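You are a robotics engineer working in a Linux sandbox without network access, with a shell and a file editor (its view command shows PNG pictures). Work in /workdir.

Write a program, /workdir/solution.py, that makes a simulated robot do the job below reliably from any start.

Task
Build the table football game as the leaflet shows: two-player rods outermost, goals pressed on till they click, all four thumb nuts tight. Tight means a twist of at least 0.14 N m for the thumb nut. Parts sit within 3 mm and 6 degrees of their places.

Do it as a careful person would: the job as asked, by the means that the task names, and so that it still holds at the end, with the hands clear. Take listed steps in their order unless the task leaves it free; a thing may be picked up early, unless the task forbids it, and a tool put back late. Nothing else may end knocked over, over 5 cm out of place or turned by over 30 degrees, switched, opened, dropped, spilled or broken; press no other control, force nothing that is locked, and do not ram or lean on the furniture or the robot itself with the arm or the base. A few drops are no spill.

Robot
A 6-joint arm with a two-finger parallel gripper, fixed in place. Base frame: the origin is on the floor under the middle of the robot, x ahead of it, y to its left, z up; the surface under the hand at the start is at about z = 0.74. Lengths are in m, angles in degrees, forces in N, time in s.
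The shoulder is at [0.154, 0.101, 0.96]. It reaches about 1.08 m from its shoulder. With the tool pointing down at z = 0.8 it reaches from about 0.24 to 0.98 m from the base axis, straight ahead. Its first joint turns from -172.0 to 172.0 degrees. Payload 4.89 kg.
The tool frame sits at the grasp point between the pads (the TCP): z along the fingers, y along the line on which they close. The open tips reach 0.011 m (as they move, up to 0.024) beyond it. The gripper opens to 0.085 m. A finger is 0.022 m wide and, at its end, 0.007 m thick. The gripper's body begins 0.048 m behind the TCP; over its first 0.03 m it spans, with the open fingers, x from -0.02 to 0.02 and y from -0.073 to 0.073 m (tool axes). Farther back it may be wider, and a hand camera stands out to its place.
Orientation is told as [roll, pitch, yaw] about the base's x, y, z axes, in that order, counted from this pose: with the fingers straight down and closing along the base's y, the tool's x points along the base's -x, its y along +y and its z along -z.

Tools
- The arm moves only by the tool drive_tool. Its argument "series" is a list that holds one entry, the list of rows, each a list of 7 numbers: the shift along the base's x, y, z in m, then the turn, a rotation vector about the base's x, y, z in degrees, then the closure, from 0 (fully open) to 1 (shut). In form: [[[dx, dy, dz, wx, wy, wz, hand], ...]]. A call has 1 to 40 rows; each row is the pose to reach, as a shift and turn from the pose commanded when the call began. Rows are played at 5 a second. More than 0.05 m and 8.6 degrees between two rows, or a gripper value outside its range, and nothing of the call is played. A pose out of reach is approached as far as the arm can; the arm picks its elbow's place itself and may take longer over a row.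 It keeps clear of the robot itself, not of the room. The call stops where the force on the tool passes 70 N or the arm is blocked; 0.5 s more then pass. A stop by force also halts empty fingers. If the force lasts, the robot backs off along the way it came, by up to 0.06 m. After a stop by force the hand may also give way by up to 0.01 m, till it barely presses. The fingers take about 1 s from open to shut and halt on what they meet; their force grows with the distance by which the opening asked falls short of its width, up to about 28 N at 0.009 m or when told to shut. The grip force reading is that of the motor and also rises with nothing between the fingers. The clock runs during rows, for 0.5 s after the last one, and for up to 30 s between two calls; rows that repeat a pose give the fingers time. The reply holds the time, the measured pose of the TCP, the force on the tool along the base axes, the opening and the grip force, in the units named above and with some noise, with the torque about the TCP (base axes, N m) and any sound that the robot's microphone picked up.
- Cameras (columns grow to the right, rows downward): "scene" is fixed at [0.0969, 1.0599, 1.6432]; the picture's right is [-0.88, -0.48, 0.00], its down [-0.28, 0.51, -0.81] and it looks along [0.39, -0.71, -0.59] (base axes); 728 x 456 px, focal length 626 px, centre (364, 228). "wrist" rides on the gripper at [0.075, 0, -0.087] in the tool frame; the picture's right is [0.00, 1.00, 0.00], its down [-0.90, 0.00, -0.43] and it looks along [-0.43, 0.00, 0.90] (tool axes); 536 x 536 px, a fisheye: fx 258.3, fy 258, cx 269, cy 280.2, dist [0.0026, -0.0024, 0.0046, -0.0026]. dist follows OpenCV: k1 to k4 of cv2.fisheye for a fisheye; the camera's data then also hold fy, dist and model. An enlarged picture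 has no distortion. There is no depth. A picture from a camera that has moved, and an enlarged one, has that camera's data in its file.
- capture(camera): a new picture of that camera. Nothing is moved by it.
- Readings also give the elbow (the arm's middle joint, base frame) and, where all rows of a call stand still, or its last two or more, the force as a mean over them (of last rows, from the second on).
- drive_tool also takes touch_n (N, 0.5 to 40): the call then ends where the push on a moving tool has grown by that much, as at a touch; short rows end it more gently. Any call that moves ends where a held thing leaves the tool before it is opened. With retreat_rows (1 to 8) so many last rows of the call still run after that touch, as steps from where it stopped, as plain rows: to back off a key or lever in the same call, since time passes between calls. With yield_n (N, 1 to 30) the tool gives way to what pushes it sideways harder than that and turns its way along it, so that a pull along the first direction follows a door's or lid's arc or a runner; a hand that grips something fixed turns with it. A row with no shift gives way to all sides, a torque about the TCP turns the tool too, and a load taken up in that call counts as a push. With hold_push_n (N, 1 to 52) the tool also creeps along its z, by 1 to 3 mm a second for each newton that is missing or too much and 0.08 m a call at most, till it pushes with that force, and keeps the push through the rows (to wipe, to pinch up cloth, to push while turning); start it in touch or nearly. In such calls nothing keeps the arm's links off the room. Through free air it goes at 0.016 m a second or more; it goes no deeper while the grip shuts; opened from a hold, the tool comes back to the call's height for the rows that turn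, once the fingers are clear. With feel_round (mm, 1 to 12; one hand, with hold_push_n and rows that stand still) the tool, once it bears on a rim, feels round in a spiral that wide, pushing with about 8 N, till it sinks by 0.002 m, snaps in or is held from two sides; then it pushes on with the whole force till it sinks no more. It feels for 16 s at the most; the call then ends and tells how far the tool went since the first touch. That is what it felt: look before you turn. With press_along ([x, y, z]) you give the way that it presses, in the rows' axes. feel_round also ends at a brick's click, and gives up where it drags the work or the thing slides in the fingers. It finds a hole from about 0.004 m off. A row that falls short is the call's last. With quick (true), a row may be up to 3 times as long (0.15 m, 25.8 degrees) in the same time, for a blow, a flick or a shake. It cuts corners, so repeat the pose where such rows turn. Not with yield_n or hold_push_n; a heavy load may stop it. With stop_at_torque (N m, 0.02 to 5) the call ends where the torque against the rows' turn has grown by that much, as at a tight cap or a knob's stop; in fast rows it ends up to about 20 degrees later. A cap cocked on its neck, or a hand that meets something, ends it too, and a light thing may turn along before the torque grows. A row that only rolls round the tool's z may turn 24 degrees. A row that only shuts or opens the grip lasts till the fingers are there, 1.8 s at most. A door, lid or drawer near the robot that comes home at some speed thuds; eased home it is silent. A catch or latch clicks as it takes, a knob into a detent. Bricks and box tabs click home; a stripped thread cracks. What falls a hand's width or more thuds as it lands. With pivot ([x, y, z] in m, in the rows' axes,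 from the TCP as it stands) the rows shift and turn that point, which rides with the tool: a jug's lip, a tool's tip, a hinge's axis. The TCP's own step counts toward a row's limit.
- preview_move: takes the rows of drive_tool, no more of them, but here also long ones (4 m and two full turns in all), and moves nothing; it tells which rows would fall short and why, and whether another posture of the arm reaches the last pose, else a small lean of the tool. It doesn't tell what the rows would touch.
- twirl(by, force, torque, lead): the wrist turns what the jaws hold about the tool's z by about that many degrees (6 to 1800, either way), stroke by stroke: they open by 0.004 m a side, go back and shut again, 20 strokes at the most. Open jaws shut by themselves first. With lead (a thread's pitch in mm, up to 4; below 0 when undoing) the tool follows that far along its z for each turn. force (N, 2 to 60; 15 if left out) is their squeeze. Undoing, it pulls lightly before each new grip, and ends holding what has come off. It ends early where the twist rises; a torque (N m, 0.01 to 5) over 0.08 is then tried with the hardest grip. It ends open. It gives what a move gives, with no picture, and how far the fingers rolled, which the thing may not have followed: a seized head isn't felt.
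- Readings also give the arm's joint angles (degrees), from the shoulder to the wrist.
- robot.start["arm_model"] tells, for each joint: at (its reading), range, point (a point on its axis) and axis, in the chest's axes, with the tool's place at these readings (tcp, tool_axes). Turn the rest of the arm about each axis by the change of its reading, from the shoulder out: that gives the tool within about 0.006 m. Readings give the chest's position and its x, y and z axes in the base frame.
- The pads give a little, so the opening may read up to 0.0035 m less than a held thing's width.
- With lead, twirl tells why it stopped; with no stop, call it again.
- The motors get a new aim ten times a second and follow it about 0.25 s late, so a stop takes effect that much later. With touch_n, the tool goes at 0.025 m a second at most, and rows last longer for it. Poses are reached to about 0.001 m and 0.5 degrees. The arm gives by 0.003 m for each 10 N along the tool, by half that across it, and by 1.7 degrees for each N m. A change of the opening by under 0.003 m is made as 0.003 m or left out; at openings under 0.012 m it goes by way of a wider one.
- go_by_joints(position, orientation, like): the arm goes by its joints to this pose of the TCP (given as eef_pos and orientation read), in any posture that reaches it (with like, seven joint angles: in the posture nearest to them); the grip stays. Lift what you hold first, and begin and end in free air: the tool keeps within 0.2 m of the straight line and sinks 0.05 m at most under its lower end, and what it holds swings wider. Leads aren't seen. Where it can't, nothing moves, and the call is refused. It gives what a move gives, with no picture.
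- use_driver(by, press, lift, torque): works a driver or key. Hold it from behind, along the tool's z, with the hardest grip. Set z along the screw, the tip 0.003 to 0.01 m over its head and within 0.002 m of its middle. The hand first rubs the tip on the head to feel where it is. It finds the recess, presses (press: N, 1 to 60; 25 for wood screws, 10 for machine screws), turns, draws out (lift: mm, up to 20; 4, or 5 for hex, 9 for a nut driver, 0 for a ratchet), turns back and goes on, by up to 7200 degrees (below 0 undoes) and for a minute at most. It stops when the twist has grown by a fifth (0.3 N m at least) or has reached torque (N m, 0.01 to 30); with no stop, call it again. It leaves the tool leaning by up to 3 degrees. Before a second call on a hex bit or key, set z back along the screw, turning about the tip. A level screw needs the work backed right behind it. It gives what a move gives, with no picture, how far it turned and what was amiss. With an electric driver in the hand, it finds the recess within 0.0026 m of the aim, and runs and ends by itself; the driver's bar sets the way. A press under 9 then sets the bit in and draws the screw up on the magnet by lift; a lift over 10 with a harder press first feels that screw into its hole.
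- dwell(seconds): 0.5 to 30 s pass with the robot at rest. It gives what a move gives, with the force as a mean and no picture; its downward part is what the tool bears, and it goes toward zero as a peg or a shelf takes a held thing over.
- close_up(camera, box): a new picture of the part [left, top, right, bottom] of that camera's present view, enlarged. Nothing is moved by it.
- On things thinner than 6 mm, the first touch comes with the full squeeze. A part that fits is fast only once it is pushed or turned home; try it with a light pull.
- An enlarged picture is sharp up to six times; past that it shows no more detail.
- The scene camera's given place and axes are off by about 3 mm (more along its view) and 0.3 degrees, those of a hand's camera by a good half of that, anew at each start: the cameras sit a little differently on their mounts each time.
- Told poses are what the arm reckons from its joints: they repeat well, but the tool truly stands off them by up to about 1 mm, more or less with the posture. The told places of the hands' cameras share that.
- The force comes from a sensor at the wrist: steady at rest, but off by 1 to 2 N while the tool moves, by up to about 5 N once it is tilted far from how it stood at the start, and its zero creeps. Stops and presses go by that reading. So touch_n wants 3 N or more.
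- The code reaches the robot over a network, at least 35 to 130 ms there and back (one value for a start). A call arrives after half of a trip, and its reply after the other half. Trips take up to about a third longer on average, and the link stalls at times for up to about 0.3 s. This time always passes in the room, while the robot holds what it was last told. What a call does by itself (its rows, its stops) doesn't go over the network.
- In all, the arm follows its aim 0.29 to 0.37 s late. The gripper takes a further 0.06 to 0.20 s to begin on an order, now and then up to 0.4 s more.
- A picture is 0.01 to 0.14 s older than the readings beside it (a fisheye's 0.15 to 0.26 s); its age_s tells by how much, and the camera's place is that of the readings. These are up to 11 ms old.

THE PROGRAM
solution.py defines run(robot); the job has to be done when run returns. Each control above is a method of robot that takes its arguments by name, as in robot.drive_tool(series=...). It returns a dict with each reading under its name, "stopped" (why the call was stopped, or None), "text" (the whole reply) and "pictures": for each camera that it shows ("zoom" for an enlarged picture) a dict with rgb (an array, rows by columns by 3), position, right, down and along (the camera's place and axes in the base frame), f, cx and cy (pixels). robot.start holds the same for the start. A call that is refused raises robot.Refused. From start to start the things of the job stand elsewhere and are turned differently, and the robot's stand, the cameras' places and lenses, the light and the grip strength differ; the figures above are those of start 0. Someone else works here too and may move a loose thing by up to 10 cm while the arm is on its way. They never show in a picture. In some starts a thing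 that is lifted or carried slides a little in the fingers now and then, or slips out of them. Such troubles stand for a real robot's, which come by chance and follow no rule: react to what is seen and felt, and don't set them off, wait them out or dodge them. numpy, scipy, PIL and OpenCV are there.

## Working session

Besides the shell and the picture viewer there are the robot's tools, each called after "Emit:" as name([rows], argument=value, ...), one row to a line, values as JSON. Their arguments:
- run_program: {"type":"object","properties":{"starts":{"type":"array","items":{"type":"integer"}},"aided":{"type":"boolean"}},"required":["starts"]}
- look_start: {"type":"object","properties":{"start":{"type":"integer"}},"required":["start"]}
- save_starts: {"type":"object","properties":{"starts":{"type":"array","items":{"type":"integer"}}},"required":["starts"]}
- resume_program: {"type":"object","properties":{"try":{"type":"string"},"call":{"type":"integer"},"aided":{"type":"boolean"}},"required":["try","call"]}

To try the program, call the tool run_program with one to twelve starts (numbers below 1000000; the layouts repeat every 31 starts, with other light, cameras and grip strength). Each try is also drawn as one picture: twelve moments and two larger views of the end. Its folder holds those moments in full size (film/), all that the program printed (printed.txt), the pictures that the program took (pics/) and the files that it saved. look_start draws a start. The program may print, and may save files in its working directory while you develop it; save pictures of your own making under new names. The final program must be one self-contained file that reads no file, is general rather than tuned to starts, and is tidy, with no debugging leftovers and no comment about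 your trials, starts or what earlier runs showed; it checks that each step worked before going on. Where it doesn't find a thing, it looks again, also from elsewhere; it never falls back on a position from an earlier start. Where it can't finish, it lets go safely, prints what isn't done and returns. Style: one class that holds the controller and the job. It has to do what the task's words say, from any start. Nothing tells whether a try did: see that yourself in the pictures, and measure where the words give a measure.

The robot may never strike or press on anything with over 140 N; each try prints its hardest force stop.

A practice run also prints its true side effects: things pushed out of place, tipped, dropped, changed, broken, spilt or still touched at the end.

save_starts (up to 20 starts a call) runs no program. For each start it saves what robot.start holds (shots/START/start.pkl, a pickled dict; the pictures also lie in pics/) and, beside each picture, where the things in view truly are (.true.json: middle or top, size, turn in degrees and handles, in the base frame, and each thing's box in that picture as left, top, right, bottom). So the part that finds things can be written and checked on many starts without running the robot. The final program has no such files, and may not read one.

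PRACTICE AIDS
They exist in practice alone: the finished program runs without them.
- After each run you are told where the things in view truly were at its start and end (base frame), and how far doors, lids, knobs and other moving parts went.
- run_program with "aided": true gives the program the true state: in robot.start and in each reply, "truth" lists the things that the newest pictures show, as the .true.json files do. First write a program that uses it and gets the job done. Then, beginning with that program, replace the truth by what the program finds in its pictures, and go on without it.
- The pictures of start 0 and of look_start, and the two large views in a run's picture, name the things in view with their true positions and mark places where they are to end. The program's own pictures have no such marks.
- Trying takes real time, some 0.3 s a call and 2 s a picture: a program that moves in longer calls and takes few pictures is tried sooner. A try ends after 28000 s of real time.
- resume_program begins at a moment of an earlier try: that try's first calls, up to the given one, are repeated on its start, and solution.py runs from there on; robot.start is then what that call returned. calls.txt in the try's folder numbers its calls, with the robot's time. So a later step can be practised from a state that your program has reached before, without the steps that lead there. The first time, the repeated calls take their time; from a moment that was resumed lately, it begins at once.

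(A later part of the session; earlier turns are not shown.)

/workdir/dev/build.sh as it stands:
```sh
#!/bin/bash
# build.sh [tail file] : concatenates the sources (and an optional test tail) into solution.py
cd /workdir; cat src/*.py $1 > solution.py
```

```bash
cd /workdir && cat src/c_vision.py src/d_search.py
```

```text
# --------------------------------------------------------------- pictures

def view_of(picture, correction=np.eye(4)):
    """A picture with its camera's pose; the correction acts in the camera's own frame."""
    left, _, right = np.linalg.svd(np.array([picture[k] for k in ('right', 'down', 'along')]).T)
    told = shift(*picture['position'])
    told[:3, :3] = left @ right
    return Record(rgb=np.asarray(picture['rgb'], np.float32), told=told, pose=told @ correction,
                  focal=np.array([picture['f'], picture.get('fy', picture['f'])]),
                  centre=np.array([picture['cx'], picture['cy']]) - 0.5,
                  fisheye=picture.get('dist'), hiders=[], maps={})


def project(view, points):
    local = (points - view.pose[:3, 3]) @ view.pose[:3, :3]
    if view.fisheye is None:
        return local[..., :2] / np.maximum(local[..., 2:], 1e-4) * view.focal + view.centre
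    off_axis = np.maximum(np.linalg.norm(local[..., :2], axis=-1, keepdims=True), 1e-9)
    angle = np.arctan2(off_axis, local[..., 2:])
    angle = angle * np.polyval([*view.fisheye[::-1], 1], np.minimum(angle, 1.3) ** 2)
    return local[..., :2] / off_axis * angle * view.focal + view.centre


def in_picture(view, pixels, margin=0):
    size = np.array(view.rgb.shape[1::-1])
    inside = ((pixels >= margin) & (pixels <= size - 1 - margin)).all(-1)
    if view.fisheye is not None:
        inside &= np.linalg.norm(pixels - view.centre, axis=-1) < 1.08 * view.focal[0] - margin
    return inside


def sample(image, pixels, border=0):
    pixels = pixels.astype(np.float32)
    return cv2.remap(image, pixels[..., 0], pixels[..., 1], cv2.INTER_LINEAR,
                     borderValue=(border,) * 4)


def hidden(points, eye, shape, pose, grow=-0.15 * MM):
    """Which points the model hides from the eye."""
    back = inverse(pose)
    points, eye = carry(back, points), carry(back, eye)
    rays = eye - points
    nearest = np.clip(((shape.middle - points) * rays).sum(1) / (rays * rays).sum(1), 0, 1)
    near = np.linalg.norm(points + nearest[:, None] * rays - shape.middle, axis=1) < shape.radius + MM
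    normals = shape.planes[..., :3].reshape(-1, 3).T
    size = (near.sum(), *shape.planes.shape[:2])
    height = (points[near] @ normals).reshape(size) + shape.planes[..., 3] - grow
    rate = (rays[near] @ normals).reshape(size)
    rate[rate == 0] = 1e-12
    crossing = -height / rate
    enter = np.where(rate < 0, crossing, 0).max(2)
    leave = np.where(rate > 0, crossing, 1).min(2)
    near[near] = (np.maximum(enter, 0) < np.minimum(leave, 1)).any(1)
    return near


def visible_edges(view, shape, pose, hiders=(), most=700):
    """Points on the edges that the view shows: place, direction, and whether it is a white line."""
    eye = carry(inverse(pose), view.pose[:3, 3])
    edges = [shape.edges]
    middle, axis, radius, slope = np.split(shape.rounds, [3, 6, 7], axis=1)
    to_eye = eye - middle
    height = (to_eye * axis).sum(1, keepdims=True)
    across = to_eye - height * axis
    cosine = (radius + slope * height) / np.maximum(np.linalg.norm(across, axis=1, keepdims=True), 1e-9)
    for side in (-1, 1):
        outward = (cosine * unit(across)
                   + side * np.sqrt(np.maximum(1 - cosine ** 2, 0)) * np.cross(axis, unit(across)))
        outline = np.hstack([middle + radius * outward, unit(axis + slope * outward), 0 * radius])
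        edges.append(outline[np.abs(cosine[:, 0]) < 0.98])
    edges = np.vstack(edges)
    edges = edges[in_picture(view, project(view, carry(pose, edges[:, :3])), 6)]
    edges = edges[::len(edges) // (3 * most) + 1]
    edges = edges[~hidden(carry(pose, edges[:, :3]), view.pose[:3, 3], shape, pose)]
    edges = edges[::len(edges) // most + 1]
    for other, where in [*view.hiders, *hiders]:
        edges = edges[~hidden(carry(pose, edges[:, :3]), view.pose[:3, 3], other, where, 0.7 * MM)]
    return edges


def match_edges(view, shape, pose, edges, reach):
    """Looks across each edge, up to the reach, for the step in the picture that belongs to it."""
    points = carry(pose, edges[:, :3])
    pixels = project(view, points)
    along = unit(project(view, points + 0.1 * MM * edges[:, 3:6] @ pose[:3, :3].T) - pixels)
    normal = along[:, ::-1] * [1, -1]
    gradient = np.stack([((project(view, points + 0.1 * MM * axis) - pixels) * normal).sum(1)
                         for axis in np.eye(3)], 1) / (0.1 * MM)
    scale = np.linalg.norm(gradient, axis=1)
    spread = np.maximum(reach * scale, 1.5)[:, None]
    is_line = edges[:, 6:] > 0
    stride = np.maximum(np.maximum(spread / 18, 0.5), is_line * 0.3 * MM * scale[:, None])
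    steps = np.arange(-26, 27) * stride
    across = pixels[:, None] + normal[:, None] * steps[..., None]
    profile = sum(sample(view.rgb, across + k * along[:, None]) for k in (-2, -1, 0, 1, 2)) / 5
    if shape.shaded:
        grey = profile.mean(2, keepdims=True) + 6
        profile = 110 * ((profile + 6) / grey) ** 2 * (grey / 110) ** 0.5
    taps = np.arange(-7, 8)
    step_kernel = taps * np.exp(-taps ** 2 / 6)
    line_kernel = (1 - taps ** 2 / 7) * np.exp(-taps ** 2 / 14)
    light = (profile + 10) ** 2.2
    gain = 8 / 2.2 / light[:, 18:35].mean(1, keepdims=True) ** (1.7 / 2.2)
    step = cv2.filter2D(light * gain, -1, step_kernel[None] / step_kernel[8:].sum())
    line = cv2.filter2D(profile.min(2), -1, (line_kernel - line_kernel.mean())[None] / 4)
    strength = np.where(is_line, line - 8, np.sqrt((step ** 2).mean(2))).clip(0)
    strength *= in_picture(view, across, 4)
    peaks = (strength >= np.roll(strength, 1, 1)) & (strength > np.roll(strength, -1, 1))
    merit = peaks * (np.abs(steps) <= spread) * strength / (strength + 25) * np.exp(-(steps / spread) ** 2)
    best, rows = np.clip(merit.argmax(1), 1, 51), np.arange(len(edges))
    before, peak, after = (strength[rows, best + k] for k in (-1, 0, 1))
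    offset = steps[rows, best] + stride[:, 0] * (after - before) / np.maximum(4 * peak - 2 * (before + after), 1e-6)
    weight = np.clip((peak - 3) / 12, 0, 1) * (merit.max(1) > 0)
    return Record(points=points, pixels=pixels, normal=normal, gradient=gradient, scale=scale,
                  offset=np.where(weight > 0, offset, 0), weight=weight)


def fit(views, shape, pose, freedom, reach=3 * MM, hiders=(), axes=None):
    """Fits the model's edges to the views.

    The freedom tells how far the pose is expected to be off: mm along and degrees
    about the given axes (the model's own by default). Returns the pose, the share
    of the visible edges that were met, and how many there were.
    """
    anchor = shift(*carry(pose, shape.middle))
    anchor[:3, :3] = (pose if axes is None else axes)[:3, :3]
    prior = np.diag(1 / np.r_[np.array(freedom[:3]) * MM, np.radians(freedom[3:])] ** 2)
    start, step, share, count = inverse(anchor) @ pose, np.zeros(6), 0.0, 0
    for stage in (1, 0.7, 0.5, 0.3, 0.2, 0.12, 0.08):
        frame = anchor @ small_motion(step)
        matches = []
        for view in views:
            edges = visible_edges(view, shape, frame @ start, hiders)
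            if len(edges):
                matches.append(match_edges(view, shape, frame @ start, edges, max(reach * stage, 0.5 * MM)))
        count = sum(len(match.points) for match in matches)
        if count < 12:
            return pose, 0.0, count
        points, gradient, scale, offset, weight = (
            np.concatenate([getattr(match, key) for match in matches])
            for key in ('points', 'gradient', 'scale', 'offset', 'weight'))
        gradient = gradient @ anchor[:3, :3]
        lever = (points - frame[:3, 3]) @ anchor[:3, :3]
        jacobian = np.hstack([gradient, np.cross(lever, gradient)])
        noise = np.hypot(0.5, 0.1 * MM * scale)
        change = np.zeros(6)
        for _ in range(6):
            miss = offset - jacobian @ change
            tolerance = np.maximum(0.4 * reach * stage * scale, 1.5 * noise)
            trust = weight / (1 + (miss / tolerance) ** 2) ** 2 / noise ** 2 * min(1, 60 / count)
            change = np.linalg.solve(jacobian.T * trust @ jacobian + prior,
                                     jacobian.T @ (trust * offset) - prior @ step)
        moved = small_motion(np.r_[np.zeros(3), change[3:]]) @ small_motion(np.r_[np.zeros(3), step[3:]])
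        step = np.r_[step[:3] + change[:3], motion_of(moved)[3:]]
        share = np.mean((weight > 0.15) & (np.abs(miss) < np.maximum(1.0, 0.35 * MM * scale)))
    return small_motion(motion_of(anchor @ small_motion(step) @ start)), share, count


def edge_support(view, shape, pose, hiders=()):
    """The model's edge points that the view bears out, less those that it does not."""
    edges = visible_edges(view, shape, pose, hiders, most=5000)
    if not len(edges):
        return 0.0
    match = match_edges(view, shape, pose, edges, 0.8 * MM)
    near = np.abs(match.offset) < np.maximum(1.0, 0.5 * MM * match.scale)
    return (2 * match.weight * near - 1).sum()


def slid_to_match(view, shape, pose, direction, span, hiders=()):
    """Slides the model along the direction to where the view bears out most of its edges."""
    poses = [shift(*direction * offset) @ pose for offset in np.arange(-span, span, 1.5 * MM)]
    return max([pose, *poses], key=lambda one: edge_support(view, shape, one, hiders))


# ---------------------------------------------------------- finding things

TABLE = 0.74
CELL, PLAN_CORNER, PLAN_SIZE = 2.5 * MM, np.array([0.0, -1.1]), (520, 880)
PLAN_LEVEL = TABLE + 0.02


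def colours_of(view):
    """The picture's colour classes, judged against the colour of the table."""
    smooth = cv2.GaussianBlur(view.rgb, (0, 0), 0.7)
    logs = np.log(smooth + 4)
    red, blue, light = logs[..., 0] - logs[..., 1], logs[..., 2] - logs[..., 1], logs[..., 1]
    table = (red < -0.02) & (red > -0.35) & (blue > -0.03) & (blue < 0.22) & (light > 4.0)
    table[int(0.63 * len(table)):] = False
    usual = [np.median(c[table]) if table.sum() > 2000 else fallback
             for c, fallback in ((red, -0.12), (blue, 0.08), (light, 4.8))]
    red, blue, light = red - usual[0], blue - usual[1], light - usual[2]
    warm = red - blue
    white = (warm > 0.17) & (warm < 0.52) & (red > 0.05) & (blue < -0.04) & (light > -0.25)
    glaring_wood = (smooth[..., 0] > 243) & (blue < -0.17) & (blue > -2.5 * red) & (light < 0.27)
    paper = cv2.morphologyEx(np.uint8(white), cv2.MORPH_OPEN, np.ones((4, 4)))
    return {'red': (red > 0.35) & (blue > -0.4 * red) & (blue < 0.2),
            'blue': (blue > 0.2) & (red < 0.12),
            'green': (red < -0.15) & (blue < -0.25),
            'white': white,
            'paper': cv2.morphologyEx(paper, cv2.MORPH_CLOSE, np.ones((37, 37))),
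            'black': ((np.hypot(red - 0.12, blue + 0.05) < 0.22) & (light < -0.12)
                      & ((warm > 0.14) | (light < -0.95))),
            'brown': (red > 0.28) & (blue < -0.4 * red) & (blue > -1.02 * red),
            'wood': (blue < -0.95 * red) & (blue > -2 * red) & (warm > 0.5) | glaring_wood,
            'brass': (red > 0.03) & (blue < -1.8 * red) & (warm > 0.55),
            'table': (np.hypot(red, blue) < 0.1) & (light > -0.9)}


def paint(view, shape, pose, *colours):
    """The outlines of the model's solids, as the view shows them on the plan (in 1/16 cells)."""
    eye, outlines = view.pose[:3, 3], []
    for solid in shape.solids:
        if not colours or solid.colour in colours:
            rays = carry(pose, solid.corners) - eye
            places = eye[:2] + rays[:, :2] * (PLAN_LEVEL - eye[2]) / np.minimum(rays[:, 2:], -5 * MM)
            outlines.append(cv2.convexHull(((places - PLAN_CORNER) / CELL * 16).round().astype(np.int32)))
    return outlines


def fill(outlines, size=PLAN_SIZE, corner=(0, 0)):
    mask = np.zeros(size[::-1], np.uint8)
    for outline in outlines:
        cv2.fillConvexPoly(mask, outline - 16 * np.int32(corner), 255, cv2.LINE_AA, 4)
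    return (mask > 200).astype(np.uint8)


def evidence(view, colour, known):
    """A plan of the table: 1 where the colour is, -1 where it is not, 0 where hidden or explained."""
    if not view.maps:
        cells = np.stack(np.meshgrid(*map(np.arange, PLAN_SIZE)), -1) * CELL + PLAN_CORNER
        pixels = project(view, np.dstack([cells, np.full(cells.shape[:2], PLAN_LEVEL)]))
        covered = fill([outline for hider in view.hiders for outline in paint(view, *hider)])
        seen = in_picture(view, pixels, 3) & (cv2.dilate(covered, np.ones((7, 7))) == 0)
        view.maps = {name: ((sample(np.float32(mask), pixels) > 0.5) * 2 - 1).astype(np.int8) * seen
                     for name, mask in colours_of(view).items()}
    explained = fill([outline for other in known for outline in paint(view, *other, colour, 'other')])
    plan = view.maps[colour].astype(np.float32)
    plan[(cv2.dilate(explained, np.ones((5, 5))) > 0) & (plan > 0)] = 0
    return plan


def stencil(view, shape, pose, colour):
    """Weights for the model's outline and the margin round it, and their corner on the plan."""
    outlines = paint(view, shape, pose, colour)
    spots = np.vstack(outlines).reshape(-1, 2) // 16
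    corner = spots.min(0) - 4
    size = np.minimum(spots.max(0) + 6 - corner, 400)
    inside, whole = fill(outlines, size, corner), fill(paint(view, shape, pose), size, corner)
    margin = cv2.dilate(inside, np.ones((7, 7))) > cv2.dilate(whole, np.ones((3, 3)))
    return np.float32(inside / max(inside.sum(), 1) - margin / max(margin.sum(), 1)) / 2, corner


def slide(view, plan, shape, pose, colour, box=None, reach=0):
    """Shifts the model to where it matches the plan best, with its thickest place within the box.

    Returns the match, 1 at best, and the pose.
    """
    weights, corner = stencil(view, shape, pose, colour)
    low, size = corner - reach, np.array([2 * reach + 1] * 2)
    if box is not None:
        low, size = box[:2] - cv2.minMaxLoc(cv2.GaussianBlur(weights, (0, 0), 2.5))[3], box[2:4]
    window = cv2.warpAffine(plan, np.float32([[1, 0, -low[0]], [0, 1, -low[1]]]),
                            size + weights.shape[::-1] - 1, flags=cv2.INTER_NEAREST)
    _, match, _, place = cv2.minMaxLoc(cv2.matchTemplate(window, weights, cv2.TM_CCORR))
    eye = view.pose[2, 3]
    scale = (eye - carry(pose, shape.heart)[2]) / (eye - PLAN_LEVEL)
    return match, shift(*(low + place - corner) * CELL * scale) @ pose


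def likeness(view, shape, pose, known):
    """How well the model's colours match the view."""
    colours = {solid.colour for solid in shape.solids} - {'other'}
    return np.mean([slide(view, evidence(view, colour, known), shape, pose, colour, reach=1)[0]
                    for colour in colours])


def spun(shape, pose, degrees):
    return about(carry(pose, shape.heart), degrees) @ pose


def search(view, shape, rests, known, near=None):
    """The places in the view that look like the model: (match, pose), the best first."""
    plan = evidence(view, shape.colour, known)
    blobs = cv2.morphologyEx(np.uint8(plan > 0), cv2.MORPH_OPEN, np.ones((2, 2)))
    blobs = cv2.morphologyEx(blobs, cv2.MORPH_CLOSE, np.ones((3, 3)))
    _, _, boxes, middles = cv2.connectedComponentsWithStats(blobs)
    found = []
    for box, middle in zip(boxes[1:], middles[1:] * CELL + PLAN_CORNER):
        if box[4] < 15 or near is not None and np.linalg.norm(middle - near[:2]) > 0.16 + shape.radius:
            continue
        for rest in rests:
            start = shift(*middle - carry(rest, shape.heart)[:2], TABLE) @ rest
            if not 0.12 < box[4] / max((stencil(view, shape, start, shape.colour)[0] > 0).sum(), 1) < 20:
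                continue
            yaws = shape.yaws if rest[2, 2] > 0.9 else range(0, 360, 10)
            tries = [slide(view, plan, shape, spun(shape, start, yaw), shape.colour, box) for yaw in yaws]
            match, pose = max(tries, key=lambda one: one[0])
            for step in (0, 5, 2.5, 1.2) if match > 0.15 else ():
                match, pose = max((slide(view, plan, shape, spun(shape, pose, by), shape.colour, reach=5)
                                   for by in {-step, 0, step}), key=lambda one: one[0])
            found.append((match, pose))
    return sorted(found, key=lambda one: -one[0])


def raised_clear(view, shape, pose, known):
    """Slides a model that would lie within other things up its line of sight, till it rests on them."""
    ray = view.pose[:3, 3] - carry(pose, shape.middle)
    for rise in np.arange(0, 0.033, 0.002):
        if all(gap(shape, shift(*ray * rise / ray[2]) @ pose, *other, 0) > -2.5 * MM for other in known):
            return shift(*ray * (rise and rise + 2 * MM) / ray[2]) @ pose
    return pose


def fit_resting(view, shape, pose, known, reach=5 * MM):
    if shape.slack:
        return fit([view], shape, pose, shape.slack, reach, known)
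    return fit([view], shape, pose, (5, 5, 1.5 if shape.period else 0.4, 0.3, 0.3, 3), reach, known, axes=np.eye(4))


def right_way_round(views, shape, pose, known, doubt=0.0):
    """Tells a model's pose from its twin, which has to match better by the doubt."""
    def merit(pose):
        return sum(edge_support(view, shape, fit_resting(view, shape, pose, known, 3 * MM)[0], known)
                   / (len(shape.edges) + len(shape.rounds)) + likeness(view, shape, pose, known) for view in views)

    if not shape.twin:
        return pose
    middle = shift(*shape.middle)
    twin = pose @ middle @ turn('z', 180) @ inverse(middle)
    views = [view for view in views if likeness(view, shape, pose, known) > 0.1]
    return twin if merit(twin) > merit(pose) + doubt else pose


def clashes(shape, pose, known):
    return any(gap(shape, pose, *other, 0) < -4.5 * MM for other in known)


def standing_out(view, shape, pose):
    """What it adds to a small round thing's merit, or takes from it, how much bare table is round it."""
    bare = -slide(view, evidence(view, 'table', []), shape, pose, shape.colour)[0]
    return 0 if shape.period else 0.5 * (bare - 0.7)


def find(views, shape, rests, known, allowed, guess=None):
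    """The pose of the model that the views bear out best, or None. With a guess, it looks near that."""
    near = None if guess is None else carry(guess, shape.middle)
    tries = [(match, pose, view) for view in views for match, pose in search(view, shape, rests, known, near)
             if match > 0.25 and allowed(carry(pose, shape.middle))]
    tries = sorted(tries, key=lambda one: -one[0])[:5 if shape.period else 12]
    tries = [(raised_clear(view, shape, pose, known) if shape.radius < 0.06 else pose, view)
             for match, pose, view in tries if match > tries[0][0] - 0.3 or not shape.period]
    best, found = 0, None
    for start, view in tries + [(guess, view) for view in views if guess is not None]:
        pose, share, _ = fit_resting(view, shape, start, known)
        twins = [spun(shape, pose, by) for by in ((0, 180) if shape.twin else (0,))]
        match = max(likeness(view, shape, twin, known) for twin in twins)
        echo = max([likeness(other, shape, pose, known) for other in views if other is not view], default=0)
        merit = match + share + 0.4 * echo - 0.3 * clashes(shape, pose, known) + 0.1 * (start is guess)
        if match > 0.25 and merit > 0.85 and (guess is None or share > 0.55 - 0.2 * shape.shaded):
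            merit += standing_out(view, shape, pose)
            if merit > best:
                best, found, witness = merit, pose, view
    if found is not None and shape.repeats:
        found = slid_to_match(witness, shape, found, found[:3, 0], 0.08, known)
        found = fit_resting(witness, shape, found, known, 3 * MM)[0]
    return None if found is None else right_way_round(views, shape, found, known)


def climbed(views, shape, pose, known):
    """Lifts and tilts the model, step by step, to where its outline matches the views best."""
    def judged(pose):
        match, pose = slide(views[0], plans[0], shape, pose, shape.colour, reach=3)
        return match + sum(slide(view, plan, shape, pose, shape.colour)[0]
                           for view, plan in zip(views[1:], plans[1:])), pose

    plans = [evidence(view, shape.colour, known) for view in views]
    ray, heart = unit(views[0].pose[:3, 3] - carry(pose, shape.heart)), shift(*shape.heart)
    levers = [max(np.delete(shape.high - shape.low, k).max() / 2, 0.03) for k in range(3)]
    best, pose = max((judged(shift(*ray * rise) @ pose) for rise in np.arange(0, 0.08, 0.01)), key=lambda one: one[0])
    for size in (12 * MM, 6 * MM, 3 * MM):
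        for _ in range(12):
            moves = [shift(*ray * step) @ pose for step in (-size, size)]
            moves += [pose @ heart @ small_motion(np.r_[0, 0, 0, axis * step / lever]) @ inverse(heart)
                      for axis, lever in zip(np.eye(3), levers) for step in (-size, size)]
            match, moved = max(map(judged, moves), key=lambda one: one[0])
            if match < best + 0.004:
                break
            best, pose = match, moved
    return pose


def find_fallen(views, shape, known, near, allowed):
    """Finds a model that may lie anyhow, also on other things, in views of it from several sides.

    Returns the merit and the pose, or 0 and None.
    """
    tries = [one for view in views for one in search(view, shape, shape.rests + shape.fallen, known, near)]
    starts = []
    for match, pose in sorted(tries, key=lambda one: -one[0]):
        new = all(np.dot(apart(pose, other), (1, MM)) > 0.03 for other in starts)
        if match > 0.15 and new and allowed(carry(pose, shape.middle)):
            starts += [pose, spun(shape, pose, 180)] if shape.period else [pose]
    best, found = 0, None
    for start, free in itertools.product(starts[:10], (False, True)):
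        pose = climbed(views, shape, start, known) if free else start
        freedom = (5, 5, 5, 8, 8, 8) if free or shape.slack else (5, 5, 1, 0.3, 0.3, 5)
        for reach in (6 * MM, 3 * MM):
            pose, share, _ = fit(views, shape, pose, freedom, reach, known, axes=np.eye(4))
        match = np.mean([likeness(view, shape, pose, known) for view in views])
        sunk = carry(pose, shape.corners)[:, 2].min() < TABLE - 5 * MM
        merit = match + share - 0.2 * (sunk or clashes(shape, pose, known)) - 0.06 * free
        if match > 0.25 and share > 0.5 - 0.15 * shape.shaded and merit > 0.95:
            merit += np.mean([standing_out(view, shape, pose) for view in views])
            if merit > best:
                best, found = merit, pose
    return best, None if found is None else right_way_round(views, shape, found, known)


def table_bounds(views):
    """The lowest and the highest x and y of the table top's near part."""
    cells = []
    for view in views:
        top = cv2.erode(np.uint8(evidence(view, 'table', []) > 0), np.ones((3, 3)))
        top[:, int((0.48 - PLAN_CORNER[0]) / CELL):] = 0
        _, labels, boxes, _ = cv2.connectedComponentsWithStats(top)
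        cells.append(np.argwhere(labels == 1 + boxes[1:, 4].argmax())[:, ::-1])
    return np.percentile(np.vstack(cells), (0, 100), axis=0) * CELL + PLAN_CORNER
```

```bash
cd /workdir && dev/build.sh && cp solution.py dev/final_031.py && python -m py_compile solution.py && wc -l solution.py && grep -nE "open\(|pickle|sys\.|import |hook|truth|TODO|debug|start [0-9]" solution.py; grep -n "print(" solution.py; grep -nE "^\s*#|  # " solution.py; python -m pyflakes solution.py 2>&1 | head; tail -5 solution.py
```

```text
1861 solution.py
8:import functools
9:import itertools
10:import re
11:from types import SimpleNamespace as Record
13:import cv2
14:import numpy as np
15:from scipy.optimize import least_squares
16:from scipy.spatial import ConvexHull
17:from scipy.spatial.transform import Rotation
1794:                print(f'{subject.name}: {trouble}')
1843:                print(trouble)
1855:            print(failure)
1857:        print('Not done:', [step.name for step in self.steps if step.part is None])
23:# ------------------------------------------------------------------ poses
82:# ----------------------------------------------------------------- models
196:BOARD, WALL, RAIL = 20, 50, 10                  # heights
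415:# --------------------------------------------------------------- pictures
589:# ---------------------------------------------------------- finding things
844:# -------------------------------------------------------------------- arm
846:DOWN = turn('y', 180)                   # the tool's axes at orientation [0, 0, 0]
851:GIVE = 0.3 * MM                         # how far the arm gives along the tool, for each newton
923:# ---------------------------------------------------------------- the kit
1058:    HOVER = 0.085                       # how far the tool stands back to look at a part
1059:    DETOUR = 10                         # the cost of having to take a part a second time
1060:    NUT_TORQUE = 0.25                   # N m
1066:        self.aim = self.tool()          # the commanded pose
1074:        self.headroom = 0.018           # the room kept on the way from place to place
1075:        self.back = 1.012               # the room's wall is beyond this x
1076:        self.load = self.held = None    # the part in the hand and its pose in the tool's frame
1077:        self.grasp = None               # the way in which it was taken
1078:        self.misses = []                # the tool's poses at grasps that failed
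1080:    # ------------------------------------------------------------- moving
1161:    # ------------------------------------------------------------ looking
1368:    # ----------------------------------------------------------- grasping
1612:    # ------------------------------------------------------------ fitting
1757:    # ------------------------------------------------------------ the job
python3.13: No module named pyflakes
        print('Not done:', [step.name for step in self.steps if step.part is None])


def run(robot):
    TableFootball(robot).build()
```

```bash
cd /workdir && python - <<'EOF'
import ast,re,collections
src=open('solution.py').read(); tree=ast.parse(src)
names=collections.Counter()
for n in ast.walk(tree):
    if isinstance(n,ast.Name) and isinstance(n.ctx,ast.Load): names[n.id]+=1
    if isinstance(n,ast.Attribute) and isinstance(n.ctx,ast.Load): names[n.attr]+=1
for n in ast.walk(tree):
    if isinstance(n,(ast.FunctionDef,ast.ClassDef)) and not names[n.name]: print('unused def',n.name)
    if isinstance(n,ast.Name) and isinstance(n.ctx,ast.Store) and not names[n.id] and n.id!='_': print('unused var',n.id,n.lineno)
    if isinstance(n,ast.Attribute) and isinstance(n.ctx,ast.Store) and not names[n.attr]: print('unused attr',n.attr,n.lineno)
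for f in ast.walk(tree):
    if isinstance(f,ast.FunctionDef):
        loads={n.id for n in ast.walk(f) if isinstance(n,ast.Name) and isinstance(n.ctx,ast.Load)}
        for a in f.args.args:
            if a.arg not in loads and a.arg!='self': print('unused arg',f.name,a.arg)
        for n in ast.walk(f):
            if isinstance(n,ast.Name) and isinstance(n.ctx,ast.Store) and n.id not in loads and n.id!='_': print('unused local',f.name,n.id)
EOF
```

```text
unused def run
unused def __init__
```

Emit:
run_program(starts=[20,21,22,23,24,25,26,27,28,29,30])

```text
start 20: the program ran to its end; ended at 1715 s after 551 calls; force stops 0; side effects: none; picture: runs/031_start20/film.png
truly, at the start (base frame, m): end wall middle [0.773, -0.264, 0.768], turned 88.0 degrees; side wall middle [0.742, -0.397, 0.773], turned 5.0 degrees; top rail middle [0.751, -0.506, 0.769], turned 5.0 degrees; red score bar middle [0.729, 0.479, 0.753], turned -138.0 degrees; small white ball middle [0.733, 0.551, 0.75], turned -40.0 degrees; end wall middle [0.845, -0.324, 0.768], turned -89.0 degrees; side wall middle [0.747, -0.453, 0.773], turned 5.0 degrees; top rail middle [0.756, -0.56, 0.769], turned 5.0 degrees; blue score bar middle [0.634, 0.445, 0.753], turned -57.0 degrees; red two-player rod middle [0.79, 0.283, 0.78], turned -90.0 degrees; blue three-player rod middle [0.79, 0.383, 0.78], turned -90.0 degrees; red three-player rod middle [0.947, 0.106, 0.768], turned 180.0 degrees; blue two-player rod middle [0.79, 0.333, 0.78], turned -90.0 degrees; red goal middle [0.88, 0.674, 0.757], turned -93.0 degrees; blue goal middle [0.812, 0.51, 0.757], turned 176.0 degrees; thumb nut middle [0.956, -0.076, 0.746], turned -109.0 degrees
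truly, at the end (base frame, m): end wall middle [0.813, -0.156, 0.788], turned 90.0 degrees; side wall middle [0.725, -0.009, 0.785], turned 90.0 degrees; top rail middle [0.901, -0.01, 0.815], turned 90.0 degrees; red score bar middle [0.813, 0.135, 0.823], turned -90.0 degrees; small white ball middle [0.725, -0.011, 0.828], turned -90.0 degrees; end wall middle [0.813, 0.136, 0.788], turned -90.0 degrees; side wall middle [0.901, -0.01, 0.785], turned -90.0 degrees; top rail middle [0.725, -0.011, 0.815], turned 90.0 degrees; blue score bar middle [0.813, -0.156, 0.823], turned -90.0 degrees; small white ball middle [0.901, -0.01, 0.828], turned 150.0 degrees; red two-player rod middle [0.787, 0.087, 0.793], turned -90.0 degrees; blue three-player rod middle [0.838, 0.022, 0.793], turned 90.0 degrees; red three-player rod middle [0.786, -0.042, 0.793], turned -90.0 degrees; blue two-player rod middle [0.839, -0.106, 0.793], turned 90.0 degrees; red goal middle [0.813, 0.163, 0.777], turned -90.0 degrees; blue goal middle [0.813, -0.184, 0.777], turned -90.0 degrees
red goal: it is no longer between the fingers
Not done: []

start 21: the program ran to its end; ended at 1559 s after 484 calls; force stops 0; side effects: none; picture: runs/031_start21/film.png
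truly, at the start (base frame, m): end wall middle [0.661, -0.345, 0.768], turned 90.0 degrees; side wall middle [0.701, -0.484, 0.773], turned 10.0 degrees; top rail middle [0.72, -0.592, 0.769], turned 10.0 degrees; red score bar middle [0.699, 0.45, 0.753], turned 56.0 degrees; small white ball middle [0.541, 0.41, 0.75], turned 138.0 degrees; end wall middle [0.53, -0.4, 0.768], turned -85.0 degrees; side wall middle [0.711, -0.539, 0.773], turned 10.0 degrees; top rail middle [0.73, -0.645, 0.769], turned 10.0 degrees; blue score bar middle [0.398, 0.348, 0.753], turned -124.0 degrees; small white ball middle [0.782, 0.43, 0.762], turned 42.0 degrees; red two-player rod middle [0.653, 0.192, 0.78], turned -86.0 degrees; blue three-player rod middle [0.647, 0.291, 0.78], turned -86.0 degrees; red three-player rod middle [0.656, 0.142, 0.78], turned -86.0 degrees; blue two-player rod middle [0.65, 0.242, 0.78], turned -86.0 degrees; red goal middle [0.612, 0.411, 0.757], turned -18.0 degrees; blue goal middle [0.563, 0.527, 0.757], turned -37.0 degrees
truly, at the end (base frame, m): end wall middle [0.663, -0.255, 0.788], turned 90.0 degrees; side wall middle [0.752, -0.11, 0.785], turned -90.0 degrees; top rail middle [0.751, -0.11, 0.815], turned 90.0 degrees; red score bar middle [0.663, 0.035, 0.823], turned -90.0 degrees; small white ball middle [0.751, -0.11, 0.828], turned 48.0 degrees; end wall middle [0.664, 0.035, 0.788], turned -90.0 degrees; side wall middle [0.576, -0.11, 0.785], turned 90.0 degrees; top rail middle [0.575, -0.11, 0.815], turned 90.0 degrees; blue score bar middle [0.663, -0.255, 0.823], turned -90.0 degrees; small white ball middle [0.575, -0.11, 0.828], turned -7.0 degrees; red two-player rod middle [0.638, -0.014, 0.793], turned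 -90.0 degrees; blue three-player rod middle [0.689, -0.078, 0.793], turned 90.0 degrees; red three-player rod middle [0.638, -0.142, 0.793], turned -90.0 degrees; blue two-player rod middle [0.689, -0.206, 0.793], turned 90.0 degrees; red goal middle [0.663, 0.064, 0.777], turned -90.0 degrees; blue goal middle [0.663, -0.283, 0.777], turned -90.0 degrees
end wall: it has slid in the fingers
Not done: []

start 22: the program ran to its end; ended at 1522 s after 497 calls; force stops 0; side effects: none; picture: runs/031_start22/film.png
truly, at the start (base frame, m): end wall middle [0.801, -0.223, 0.768], turned -1.0 degrees; side wall middle [0.591, -0.425, 0.773], turned -2.0 degrees; top rail middle [0.588, -0.535, 0.769], turned -2.0 degrees; red score bar middle [0.581, 0.523, 0.753], turned -17.0 degrees; small white ball middle [0.435, 0.417, 0.75], turned 87.0 degrees; end wall middle [0.595, -0.331, 0.768], turned -106.0 degrees; side wall middle [0.59, -0.481, 0.773], turned -2.0 degrees; top rail middle [0.586, -0.589, 0.769], turned -2.0 degrees; blue score bar middle [0.607, 0.441, 0.753], turned -102.0 degrees; small white ball middle [0.633, 0.561, 0.75], turned -163.0 degrees; red two-player rod middle [0.644, 0.241, 0.78], turned -90.0 degrees; blue three-player rod middle [0.643, 0.341, 0.78], turned -90.0 degrees; red three-player rod middle [0.616, 0.395, 0.768], turned 88.0 degrees; blue two-player rod middle [0.643, 0.291, 0.78], turned -90.0 degrees; red goal middle [0.728, 0.593, 0.757], turned -102.0 degrees; blue goal middle [0.341, 0.244, 0.757], turned 33.0 degrees
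truly, at the end (base frame, m): end wall middle [0.662, -0.206, 0.788], turned 90.0 degrees; side wall middle [0.574, -0.061, 0.785], turned 90.0 degrees; top rail middle [0.749, -0.061, 0.815], turned 90.0 degrees; red score bar middle [0.662, 0.085, 0.823], turned -90.0 degrees; small white ball middle [0.749, -0.061, 0.828], turned -5.0 degrees; end wall middle [0.662, 0.085, 0.788], turned -90.0 degrees; side wall middle [0.75, -0.061, 0.785], turned -90.0 degrees; top rail middle [0.574, -0.061, 0.815], turned 90.0 degrees; blue score bar middle [0.662, -0.206, 0.823], turned -90.0 degrees; small white ball middle [0.574, -0.061, 0.828], turned 150.0 degrees; red two-player rod middle [0.636, 0.035, 0.793], turned -90.0 degrees; blue three-player rod middle [0.689, -0.029, 0.793], turned 90.0 degrees; red three-player rod middle [0.637, -0.093, 0.793], turned -90.0 degrees; blue two-player rod middle [0.688, -0.157, 0.793], turned 90.0 degrees; red goal middle [0.662, 0.113, 0.777], turned -90.0 degrees; blue goal middle [0.662, -0.234, 0.777], turned -90.0 degrees
thumb nut: it has left the fingers
side wall: it has slid in the fingers
Not done: []

start 23: the program ran to its end; ended at 1510 s after 481 calls; force stops 0; side effects: none; picture: runs/031_start23/film.png
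truly, at the start (base frame, m): end wall middle [0.592, -0.472, 0.768], turned -87.0 degrees; side wall middle [0.566, -0.549, 0.773], turned 15.0 degrees; top rail middle [0.595, -0.655, 0.769], turned 15.0 degrees; red score bar middle [0.762, 0.52, 0.753], turned -72.0 degrees; small white ball middle [0.511, 0.437, 0.75], turned -38.0 degrees; end wall middle [0.928, -0.324, 0.768], turned -7.0 degrees; side wall middle [0.581, -0.603, 0.773], turned 15.0 degrees; top rail middle [0.609, -0.707, 0.769], turned 15.0 degrees; blue score bar middle [0.438, 0.452, 0.753], turned 160.0 degrees; small white ball middle [0.75, 0.394, 0.762], turned -91.0 degrees; red two-player rod middle [0.638, 0.156, 0.78], turned -85.0 degrees; blue three-player rod middle [0.628, 0.255, 0.78], turned -85.0 degrees; red three-player rod middle [0.643, 0.106, 0.78], turned -85.0 degrees; blue two-player rod middle [0.633, 0.206, 0.78], turned -85.0 degrees; red goal middle [0.612, 0.48, 0.757], turned -53.0 degrees; blue goal middle [0.473, 0.337, 0.757], turned -114.0 degrees
truly, at the end (base frame, m): end wall middle [0.662, -0.015, 0.788], turned -90.0 degrees; side wall middle [0.751, -0.16, 0.785], turned -90.0 degrees; top rail middle [0.751, -0.16, 0.815], turned 90.0 degrees; red score bar middle [0.663, -0.015, 0.823], turned -90.0 degrees; small white ball middle [0.576, -0.161, 0.828], turned -83.0 degrees; end wall middle [0.664, -0.306, 0.788], turned 90.0 degrees; side wall middle [0.575, -0.161, 0.785], turned 90.0 degrees; top rail middle [0.576, -0.161, 0.815], turned 90.0 degrees; blue score bar middle [0.664, -0.305, 0.823], turned -90.0 degrees; small white ball middle [0.751, -0.16, 0.828], turned -5.0 degrees; red two-player rod middle [0.638, -0.065, 0.793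], turned -90.0 degrees; blue three-player rod middle [0.688, -0.128, 0.793], turned 90.0 degrees; red three-player rod middle [0.638, -0.192, 0.793], turned -90.0 degrees; blue two-player rod middle [0.69, -0.256, 0.793], turned 90.0 degrees; red goal middle [0.662, 0.014, 0.777], turned -90.0 degrees; blue goal middle [0.663, -0.333, 0.777], turned -90.0 degrees
Not done: []

start 24: the program ran to its end; ended at 1719 s after 544 calls; force stops 0; side effects: none; picture: runs/031_start24/film.png
truly, at the start (base frame, m): end wall middle [0.637, -0.083, 0.768], turned 90.0 degrees; side wall middle [0.634, -0.244, 0.773], turned -5.0 degrees; top rail middle [0.624, -0.353, 0.769], turned -5.0 degrees; red score bar middle [0.341, 0.578, 0.753], turned 171.0 degrees; small white ball middle [0.479, 0.643, 0.75], turned -20.0 degrees; end wall middle [0.811, -0.143, 0.768], turned -84.0 degrees; side wall middle [0.629, -0.299, 0.773], turned -5.0 degrees; top rail middle [0.618, -0.407, 0.769], turned -5.0 degrees; blue score bar middle [0.662, 0.674, 0.753], turned 11.0 degrees; small white ball middle [0.703, 0.77, 0.75], turned 32.0 degrees; red two-player rod middle [0.591, 0.432, 0.78], turned -84.0 degrees; blue three-player rod middle [0.581, 0.532, 0.78], turned -84.0 degrees; red three-player rod middle [0.918, 0.159, 0.768], turned 33.0 degrees; blue two-player rod middle [0.472, 0.469, 0.775], turned 95.0 degrees; red goal middle [0.547, 0.653, 0.757], turned -180.0 degrees; blue goal middle [0.578, 0.761, 0.757], turned 59.0 degrees
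truly, at the end (base frame, m): end wall middle [0.663, -0.005, 0.788], turned 90.0 degrees; side wall middle [0.575, 0.14, 0.785], turned 90.0 degrees; top rail middle [0.751, 0.14, 0.815], turned 90.0 degrees; red score bar middle [0.664, 0.285, 0.823], turned -90.0 degrees; small white ball middle [0.751, 0.14, 0.828], turned -65.0 degrees; end wall middle [0.663, 0.285, 0.788], turned -90.0 degrees; side wall middle [0.751, 0.14, 0.785], turned 90.0 degrees; top rail middle [0.575, 0.14, 0.815], turned 90.0 degrees; blue score bar middle [0.662, -0.005, 0.823], turned -90.0 degrees; small white ball middle [0.575, 0.14, 0.828], turned 76.0 degrees; red two-player rod middle [0.638, 0.236, 0.793], turned -90.0 degrees; blue three-player rod middle [0.689, 0.172, 0.793], turned 90.0 degrees; red three-player rod middle [0.638, 0.108, 0.793], turned -90.0 degrees; blue two-player rod middle [0.689, 0.044, 0.793], turned 90.0 degrees; red goal middle [0.663, 0.314, 0.777], turned -90.0 degrees; blue goal middle [0.663, -0.033, 0.777], turned -90.0 degrees
red goal: it is no longer between the fingers
Not done: []

start 25: the program ran to its end; ended at 1494 s after 491 calls; force stops 0; side effects: none; picture: runs/031_start25/film.png
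truly, at the start (base frame, m): end wall middle [0.483, -0.354, 0.768], turned 81.0 degrees; side wall middle [0.667, -0.485, 0.773], turned 9.0 degrees; top rail middle [0.685, -0.594, 0.769], turned 9.0 degrees; red score bar middle [0.488, 0.466, 0.753], turned -12.0 degrees; small white ball middle [0.839, 0.439, 0.75], turned -22.0 degrees; end wall middle [0.663, -0.411, 0.768], turned -90.0 degrees; side wall middle [0.676, -0.541, 0.773], turned 9.0 degrees; top rail middle [0.693, -0.647, 0.769], turned 9.0 degrees; blue score bar middle [0.576, 0.397, 0.753], turned 40.0 degrees; small white ball middle [0.918, 0.51, 0.75], turned -99.0 degrees; red two-player rod middle [0.558, 0.19, 0.78], turned -89.0 degrees; blue three-player rod middle [0.555, 0.29, 0.78], turned -89.0 degrees; red three-player rod middle [0.559, 0.14, 0.78], turned -89.0 degrees; blue two-player rod middle [0.556, 0.24, 0.78], turned -89.0 degrees; red goal middle [0.659, 0.476, 0.757], turned -164.0 degrees; blue goal middle [0.679, 0.378, 0.757], turned -93.0 degrees
truly, at the end (base frame, m): end wall middle [0.663, -0.255, 0.788], turned 90.0 degrees; side wall middle [0.575, -0.11, 0.785], turned 90.0 degrees; top rail middle [0.75, -0.11, 0.815], turned 90.0 degrees; red score bar middle [0.662, 0.035, 0.823], turned -90.0 degrees; small white ball middle [0.575, -0.11, 0.828], turned -112.0 degrees; end wall middle [0.662, 0.035, 0.788], turned -90.0 degrees; side wall middle [0.751, -0.11, 0.785], turned -90.0 degrees; top rail middle [0.575, -0.11, 0.815], turned 90.0 degrees; blue score bar middle [0.663, -0.254, 0.823], turned -90.0 degrees; small white ball middle [0.75, -0.11, 0.828], turned 125.0 degrees; red two-player rod middle [0.638, -0.014, 0.793], turned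 -90.0 degrees; blue three-player rod middle [0.688, -0.078, 0.793], turned 90.0 degrees; red three-player rod middle [0.637, -0.141, 0.793], turned -90.0 degrees; blue two-player rod middle [0.688, -0.205, 0.793], turned 90.0 degrees; red goal middle [0.663, 0.064, 0.777], turned -90.0 degrees; blue goal middle [0.663, -0.283, 0.777], turned -90.0 degrees
thumb nut: it is no longer between the fingers
Not done: []

start 26: the program ran to its end; ended at 1728 s after 542 calls; force stops 0; side effects: none; picture: runs/031_start26/film.png
truly, at the start (base frame, m): end wall middle [0.499, 0.038, 0.768], turned 179.0 degrees; side wall middle [0.7, -0.397, 0.773], turned -12.0 degrees; top rail middle [0.676, -0.505, 0.769], turned -12.0 degrees; red score bar middle [0.422, 0.417, 0.753], turned -158.0 degrees; small white ball middle [0.784, 0.673, 0.75], turned -95.0 degrees; end wall middle [0.647, -0.273, 0.768], turned 93.0 degrees; side wall middle [0.688, -0.452, 0.773], turned -12.0 degrees; top rail middle [0.665, -0.557, 0.769], turned -12.0 degrees; blue score bar middle [0.496, 0.44, 0.753], turned 26.0 degrees; small white ball middle [0.843, 0.196, 0.75], turned 92.0 degrees; red two-player rod middle [0.68, 0.301, 0.78], turned -99.0 degrees; blue three-player rod middle [0.695, 0.399, 0.78], turned -99.0 degrees; red three-player rod middle [0.672, 0.251, 0.78], turned -99.0 degrees; blue two-player rod middle [0.687, 0.35, 0.78], turned -99.0 degrees; red goal middle [0.665, 0.501, 0.757], turned 133.0 degrees; blue goal middle [0.524, 0.66, 0.757], turned 161.0 degrees
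truly, at the end (base frame, m): end wall middle [0.712, 0.135, 0.788], turned -90.0 degrees; side wall middle [0.801, -0.01, 0.785], turned -90.0 degrees; top rail middle [0.801, -0.01, 0.815], turned 90.0 degrees; red score bar middle [0.712, 0.135, 0.823], turned -90.0 degrees; small white ball middle [0.801, -0.01, 0.828], turned -92.0 degrees; end wall middle [0.713, -0.155, 0.788], turned 90.0 degrees; side wall middle [0.625, -0.01, 0.785], turned 90.0 degrees; top rail middle [0.624, -0.011, 0.815], turned 90.0 degrees; blue score bar middle [0.713, -0.155, 0.823], turned -90.0 degrees; small white ball middle [0.624, -0.011, 0.828], turned 93.0 degrees; red two-player rod middle [0.687, 0.085, 0.793], turned -90.0 degrees; blue three-player rod middle [0.74, 0.022, 0.793], turned 90.0 degrees; red three-player rod middle [0.688, -0.042, 0.793], turned -90.0 degrees; blue two-player rod middle [0.739, -0.105, 0.793], turned 90.0 degrees; red goal middle [0.712, 0.163, 0.777], turned -90.0 degrees; blue goal middle [0.713, -0.184, 0.777], turned -90.0 degrees
side wall: it has left the fingers
red three-player rod: it has left the fingers
Not done: []

start 27: the program ran to its end; ended at 1664 s after 501 calls; force stops 0; side effects: none; picture: runs/031_start27/film.png
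truly, at the start (base frame, m): end wall middle [0.724, -0.284, 0.768], turned -74.0 degrees; side wall middle [0.655, -0.383, 0.773], turned 3.0 degrees; top rail middle [0.661, -0.492, 0.769], turned 3.0 degrees; red score bar middle [0.769, 0.601, 0.753], turned -117.0 degrees; small white ball middle [0.729, 0.518, 0.75], turned -149.0 degrees; end wall middle [0.997, -0.169, 0.768], turned 5.0 degrees; side wall middle [0.658, -0.439, 0.773], turned 3.0 degrees; top rail middle [0.664, -0.546, 0.769], turned 3.0 degrees; blue score bar middle [0.47, 0.521, 0.753], turned 115.0 degrees; small white ball middle [0.566, 0.598, 0.75], turned 106.0 degrees; red two-player rod middle [0.692, 0.288, 0.78], turned -85.0 degrees; blue three-player rod middle [0.683, 0.387, 0.78], turned -85.0 degrees; red three-player rod middle [0.697, 0.238, 0.78], turned -85.0 degrees; blue two-player rod middle [0.687, 0.338, 0.78], turned -85.0 degrees; red goal middle [0.457, 0.343, 0.757], turned -81.0 degrees; blue goal middle [0.646, 0.472, 0.757], turned -100.0 degrees
truly, at the end (base frame, m): end wall middle [0.712, 0.136, 0.788], turned -90.0 degrees; side wall middle [0.625, -0.01, 0.785], turned 90.0 degrees; top rail middle [0.801, -0.01, 0.815], turned 90.0 degrees; red score bar middle [0.712, 0.135, 0.823], turned -90.0 degrees; small white ball middle [0.625, -0.01, 0.828], turned 166.0 degrees; end wall middle [0.714, -0.155, 0.788], turned 90.0 degrees; side wall middle [0.801, -0.01, 0.785], turned -90.0 degrees; top rail middle [0.625, -0.01, 0.815], turned 90.0 degrees; blue score bar middle [0.713, -0.154, 0.823], turned -90.0 degrees; small white ball middle [0.801, -0.01, 0.828], turned -163.0 degrees; red two-player rod middle [0.687, 0.086, 0.793],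 turned -90.0 degrees; blue three-player rod middle [0.739, 0.022, 0.793], turned 90.0 degrees; red three-player rod middle [0.688, -0.042, 0.793], turned -90.0 degrees; blue two-player rod middle [0.739, -0.105, 0.793], turned 90.0 degrees; red goal middle [0.712, 0.164, 0.777], turned -90.0 degrees; blue goal middle [0.713, -0.183, 0.777], turned -90.0 degrees
Not done: []

start 28: the program ran to its end; ended at 1593 s after 509 calls; force stops 0; side effects: none; picture: runs/031_start28/film.png
truly, at the start (base frame, m): end wall middle [0.53, -0.357, 0.768], turned 85.0 degrees; side wall middle [0.649, -0.472, 0.773], turned -2.0 degrees; top rail middle [0.645, -0.582, 0.769], turned -2.0 degrees; red score bar middle [0.667, 0.449, 0.753], turned -67.0 degrees; small white ball middle [0.78, 0.473, 0.762], turned 95.0 degrees; end wall middle [0.628, -0.408, 0.768], turned -89.0 degrees; side wall middle [0.647, -0.528, 0.773], turned -2.0 degrees; top rail middle [0.643, -0.636, 0.769], turned -2.0 degrees; blue score bar middle [0.407, 0.352, 0.753], turned -94.0 degrees; small white ball middle [0.582, 0.49, 0.75], turned 132.0 degrees; red two-player rod middle [0.676, 0.185, 0.78], turned -85.0 degrees; blue three-player rod middle [0.825, 0.53, 0.768], turned -93.0 degrees; red three-player rod middle [0.681, 0.135, 0.78], turned -85.0 degrees; blue two-player rod middle [0.672, 0.235, 0.78], turned -85.0 degrees; red goal middle [0.489, 0.538, 0.757], turned -88.0 degrees; blue goal middle [0.639, 0.371, 0.757], turned -100.0 degrees
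truly, at the end (base frame, m): end wall middle [0.663, 0.035, 0.788], turned -90.0 degrees; side wall middle [0.575, -0.11, 0.785], turned 90.0 degrees; top rail middle [0.751, -0.11, 0.815], turned 90.0 degrees; red score bar middle [0.663, 0.035, 0.823], turned -90.0 degrees; small white ball middle [0.751, -0.11, 0.828], turned 4.0 degrees; end wall middle [0.663, -0.254, 0.788], turned 90.0 degrees; side wall middle [0.751, -0.11, 0.785], turned -90.0 degrees; top rail middle [0.575, -0.11, 0.815], turned 90.0 degrees; blue score bar middle [0.663, -0.255, 0.823], turned -90.0 degrees; small white ball middle [0.575, -0.11, 0.828], turned 85.0 degrees; red two-player rod middle [0.637, -0.014, 0.793], turned -90.0 degrees; blue three-player rod middle [0.688, -0.078, 0.793], turned 90.0 degrees; red three-player rod middle [0.638, -0.142, 0.793], turned -90.0 degrees; blue two-player rod middle [0.689, -0.206, 0.793], turned 90.0 degrees; red goal middle [0.663, 0.064, 0.777], turned -90.0 degrees; blue goal middle [0.662, -0.283, 0.777], turned -90.0 degrees
thumb nut: it is no longer between the fingers
Not done: []

start 29: the program ran to its end; ended at 1578 s after 504 calls; force stops 0; side effects: none; picture: runs/031_start29/film.png
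truly, at the start (base frame, m): end wall middle [0.966, -0.231, 0.768], turned -176.0 degrees; side wall middle [0.609, -0.528, 0.773], turned -11.0 degrees; top rail middle [0.589, -0.636, 0.769], turned -11.0 degrees; red score bar middle [0.383, 0.344, 0.753], turned -16.0 degrees; small white ball middle [0.505, 0.301, 0.75], turned -80.0 degrees; end wall middle [0.557, -0.412, 0.768], turned -88.0 degrees; side wall middle [0.599, -0.583, 0.773], turned -11.0 degrees; top rail middle [0.579, -0.689, 0.769], turned -11.0 degrees; blue score bar middle [0.603, 0.38, 0.753], turned 101.0 degrees; small white ball middle [0.727, 0.339, 0.75], turned -56.0 degrees; red two-player rod middle [0.62, 0.13, 0.78], turned -91.0 degrees; blue three-player rod middle [0.622, 0.23, 0.78], turned -91.0 degrees; red three-player rod middle [0.501, -0.059, 0.768], turned 8.0 degrees; blue two-player rod middle [0.621, 0.18, 0.78], turned -91.0 degrees; red goal middle [0.7, 0.453, 0.757], turned 78.0 degrees; blue goal middle [0.525, 0.471, 0.757], turned -165.0 degrees
truly, at the end (base frame, m): end wall middle [0.664, -0.305, 0.788], turned 90.0 degrees; side wall middle [0.575, -0.16, 0.785], turned 90.0 degrees; top rail middle [0.751, -0.16, 0.815], turned 90.0 degrees; red score bar middle [0.663, -0.015, 0.823], turned -90.0 degrees; small white ball middle [0.751, -0.16, 0.828], turned 10.0 degrees; end wall middle [0.662, -0.015, 0.788], turned -90.0 degrees; side wall middle [0.751, -0.16, 0.785], turned 90.0 degrees; top rail middle [0.575, -0.16, 0.815], turned 90.0 degrees; blue score bar middle [0.664, -0.305, 0.823], turned -90.0 degrees; small white ball middle [0.575, -0.16, 0.828], turned -102.0 degrees; red two-player rod middle [0.637, -0.064, 0.793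], turned -90.0 degrees; blue three-player rod middle [0.689, -0.128, 0.793], turned 90.0 degrees; red three-player rod middle [0.637, -0.192, 0.793], turned -90.0 degrees; blue two-player rod middle [0.689, -0.256, 0.793], turned 90.0 degrees; red goal middle [0.663, 0.014, 0.777], turned -90.0 degrees; blue goal middle [0.663, -0.333, 0.777], turned -90.0 degrees
side wall: it has slid in the fingers
Not done: []

start 30: the program ran to its end; ended at 1640 s after 511 calls; force stops 0; side effects: none; picture: runs/031_start30/film.png
truly, at the start (base frame, m): end wall middle [0.621, -0.251, 0.768], turned 86.0 degrees; side wall middle [0.531, -0.389, 0.773], turned -1.0 degrees; top rail middle [0.528, -0.499, 0.769], turned -1.0 degrees; red score bar middle [0.637, 0.549, 0.753], turned -45.0 degrees; small white ball middle [0.756, 0.627, 0.75], turned -132.0 degrees; end wall middle [0.683, -0.303, 0.768], turned -90.0 degrees; side wall middle [0.53, -0.445, 0.773], turned -1.0 degrees; top rail middle [0.527, -0.553, 0.769], turned -1.0 degrees; blue score bar middle [0.513, 0.542, 0.753], turned 55.0 degrees; small white ball middle [0.62, 0.621, 0.75], turned -107.0 degrees; red two-player rod middle [0.607, 0.289, 0.78], turned -82.0 degrees; blue three-player rod middle [0.594, 0.388, 0.78], turned -82.0 degrees; red three-player rod middle [0.614, 0.239, 0.78], turned -82.0 degrees; blue two-player rod middle [0.601, 0.338, 0.78], turned -82.0 degrees; red goal middle [0.86, 0.612, 0.757], turned 62.0 degrees; blue goal middle [0.631, 0.467, 0.757], turned -91.0 degrees
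truly, at the end (base frame, m): end wall middle [0.662, 0.135, 0.788], turned -90.0 degrees; side wall middle [0.574, -0.01, 0.785], turned 90.0 degrees; top rail middle [0.752, -0.01, 0.815], turned 90.0 degrees; red score bar middle [0.663, 0.134, 0.823], turned -90.0 degrees; small white ball middle [0.752, -0.01, 0.828], turned 46.0 degrees; end wall middle [0.663, -0.155, 0.788], turned 90.0 degrees; side wall middle [0.751, -0.01, 0.785], turned 90.0 degrees; top rail middle [0.575, -0.011, 0.815], turned 90.0 degrees; blue score bar middle [0.664, -0.155, 0.823], turned -90.0 degrees; small white ball middle [0.575, -0.011, 0.828], turned -156.0 degrees; red two-player rod middle [0.638, 0.085, 0.793], turned -90.0 degrees; blue three-player rod middle [0.689, 0.022, 0.793], turned 90.0 degrees; red three-player rod middle [0.638, -0.042, 0.793], turned -90.0 degrees; blue two-player rod middle [0.688, -0.106, 0.793], turned 90.0 degrees; red goal middle [0.663, 0.163, 0.777], turned -90.0 degrees; blue goal middle [0.662, -0.184, 0.777], turned -90.0 degrees
Not done: []
```

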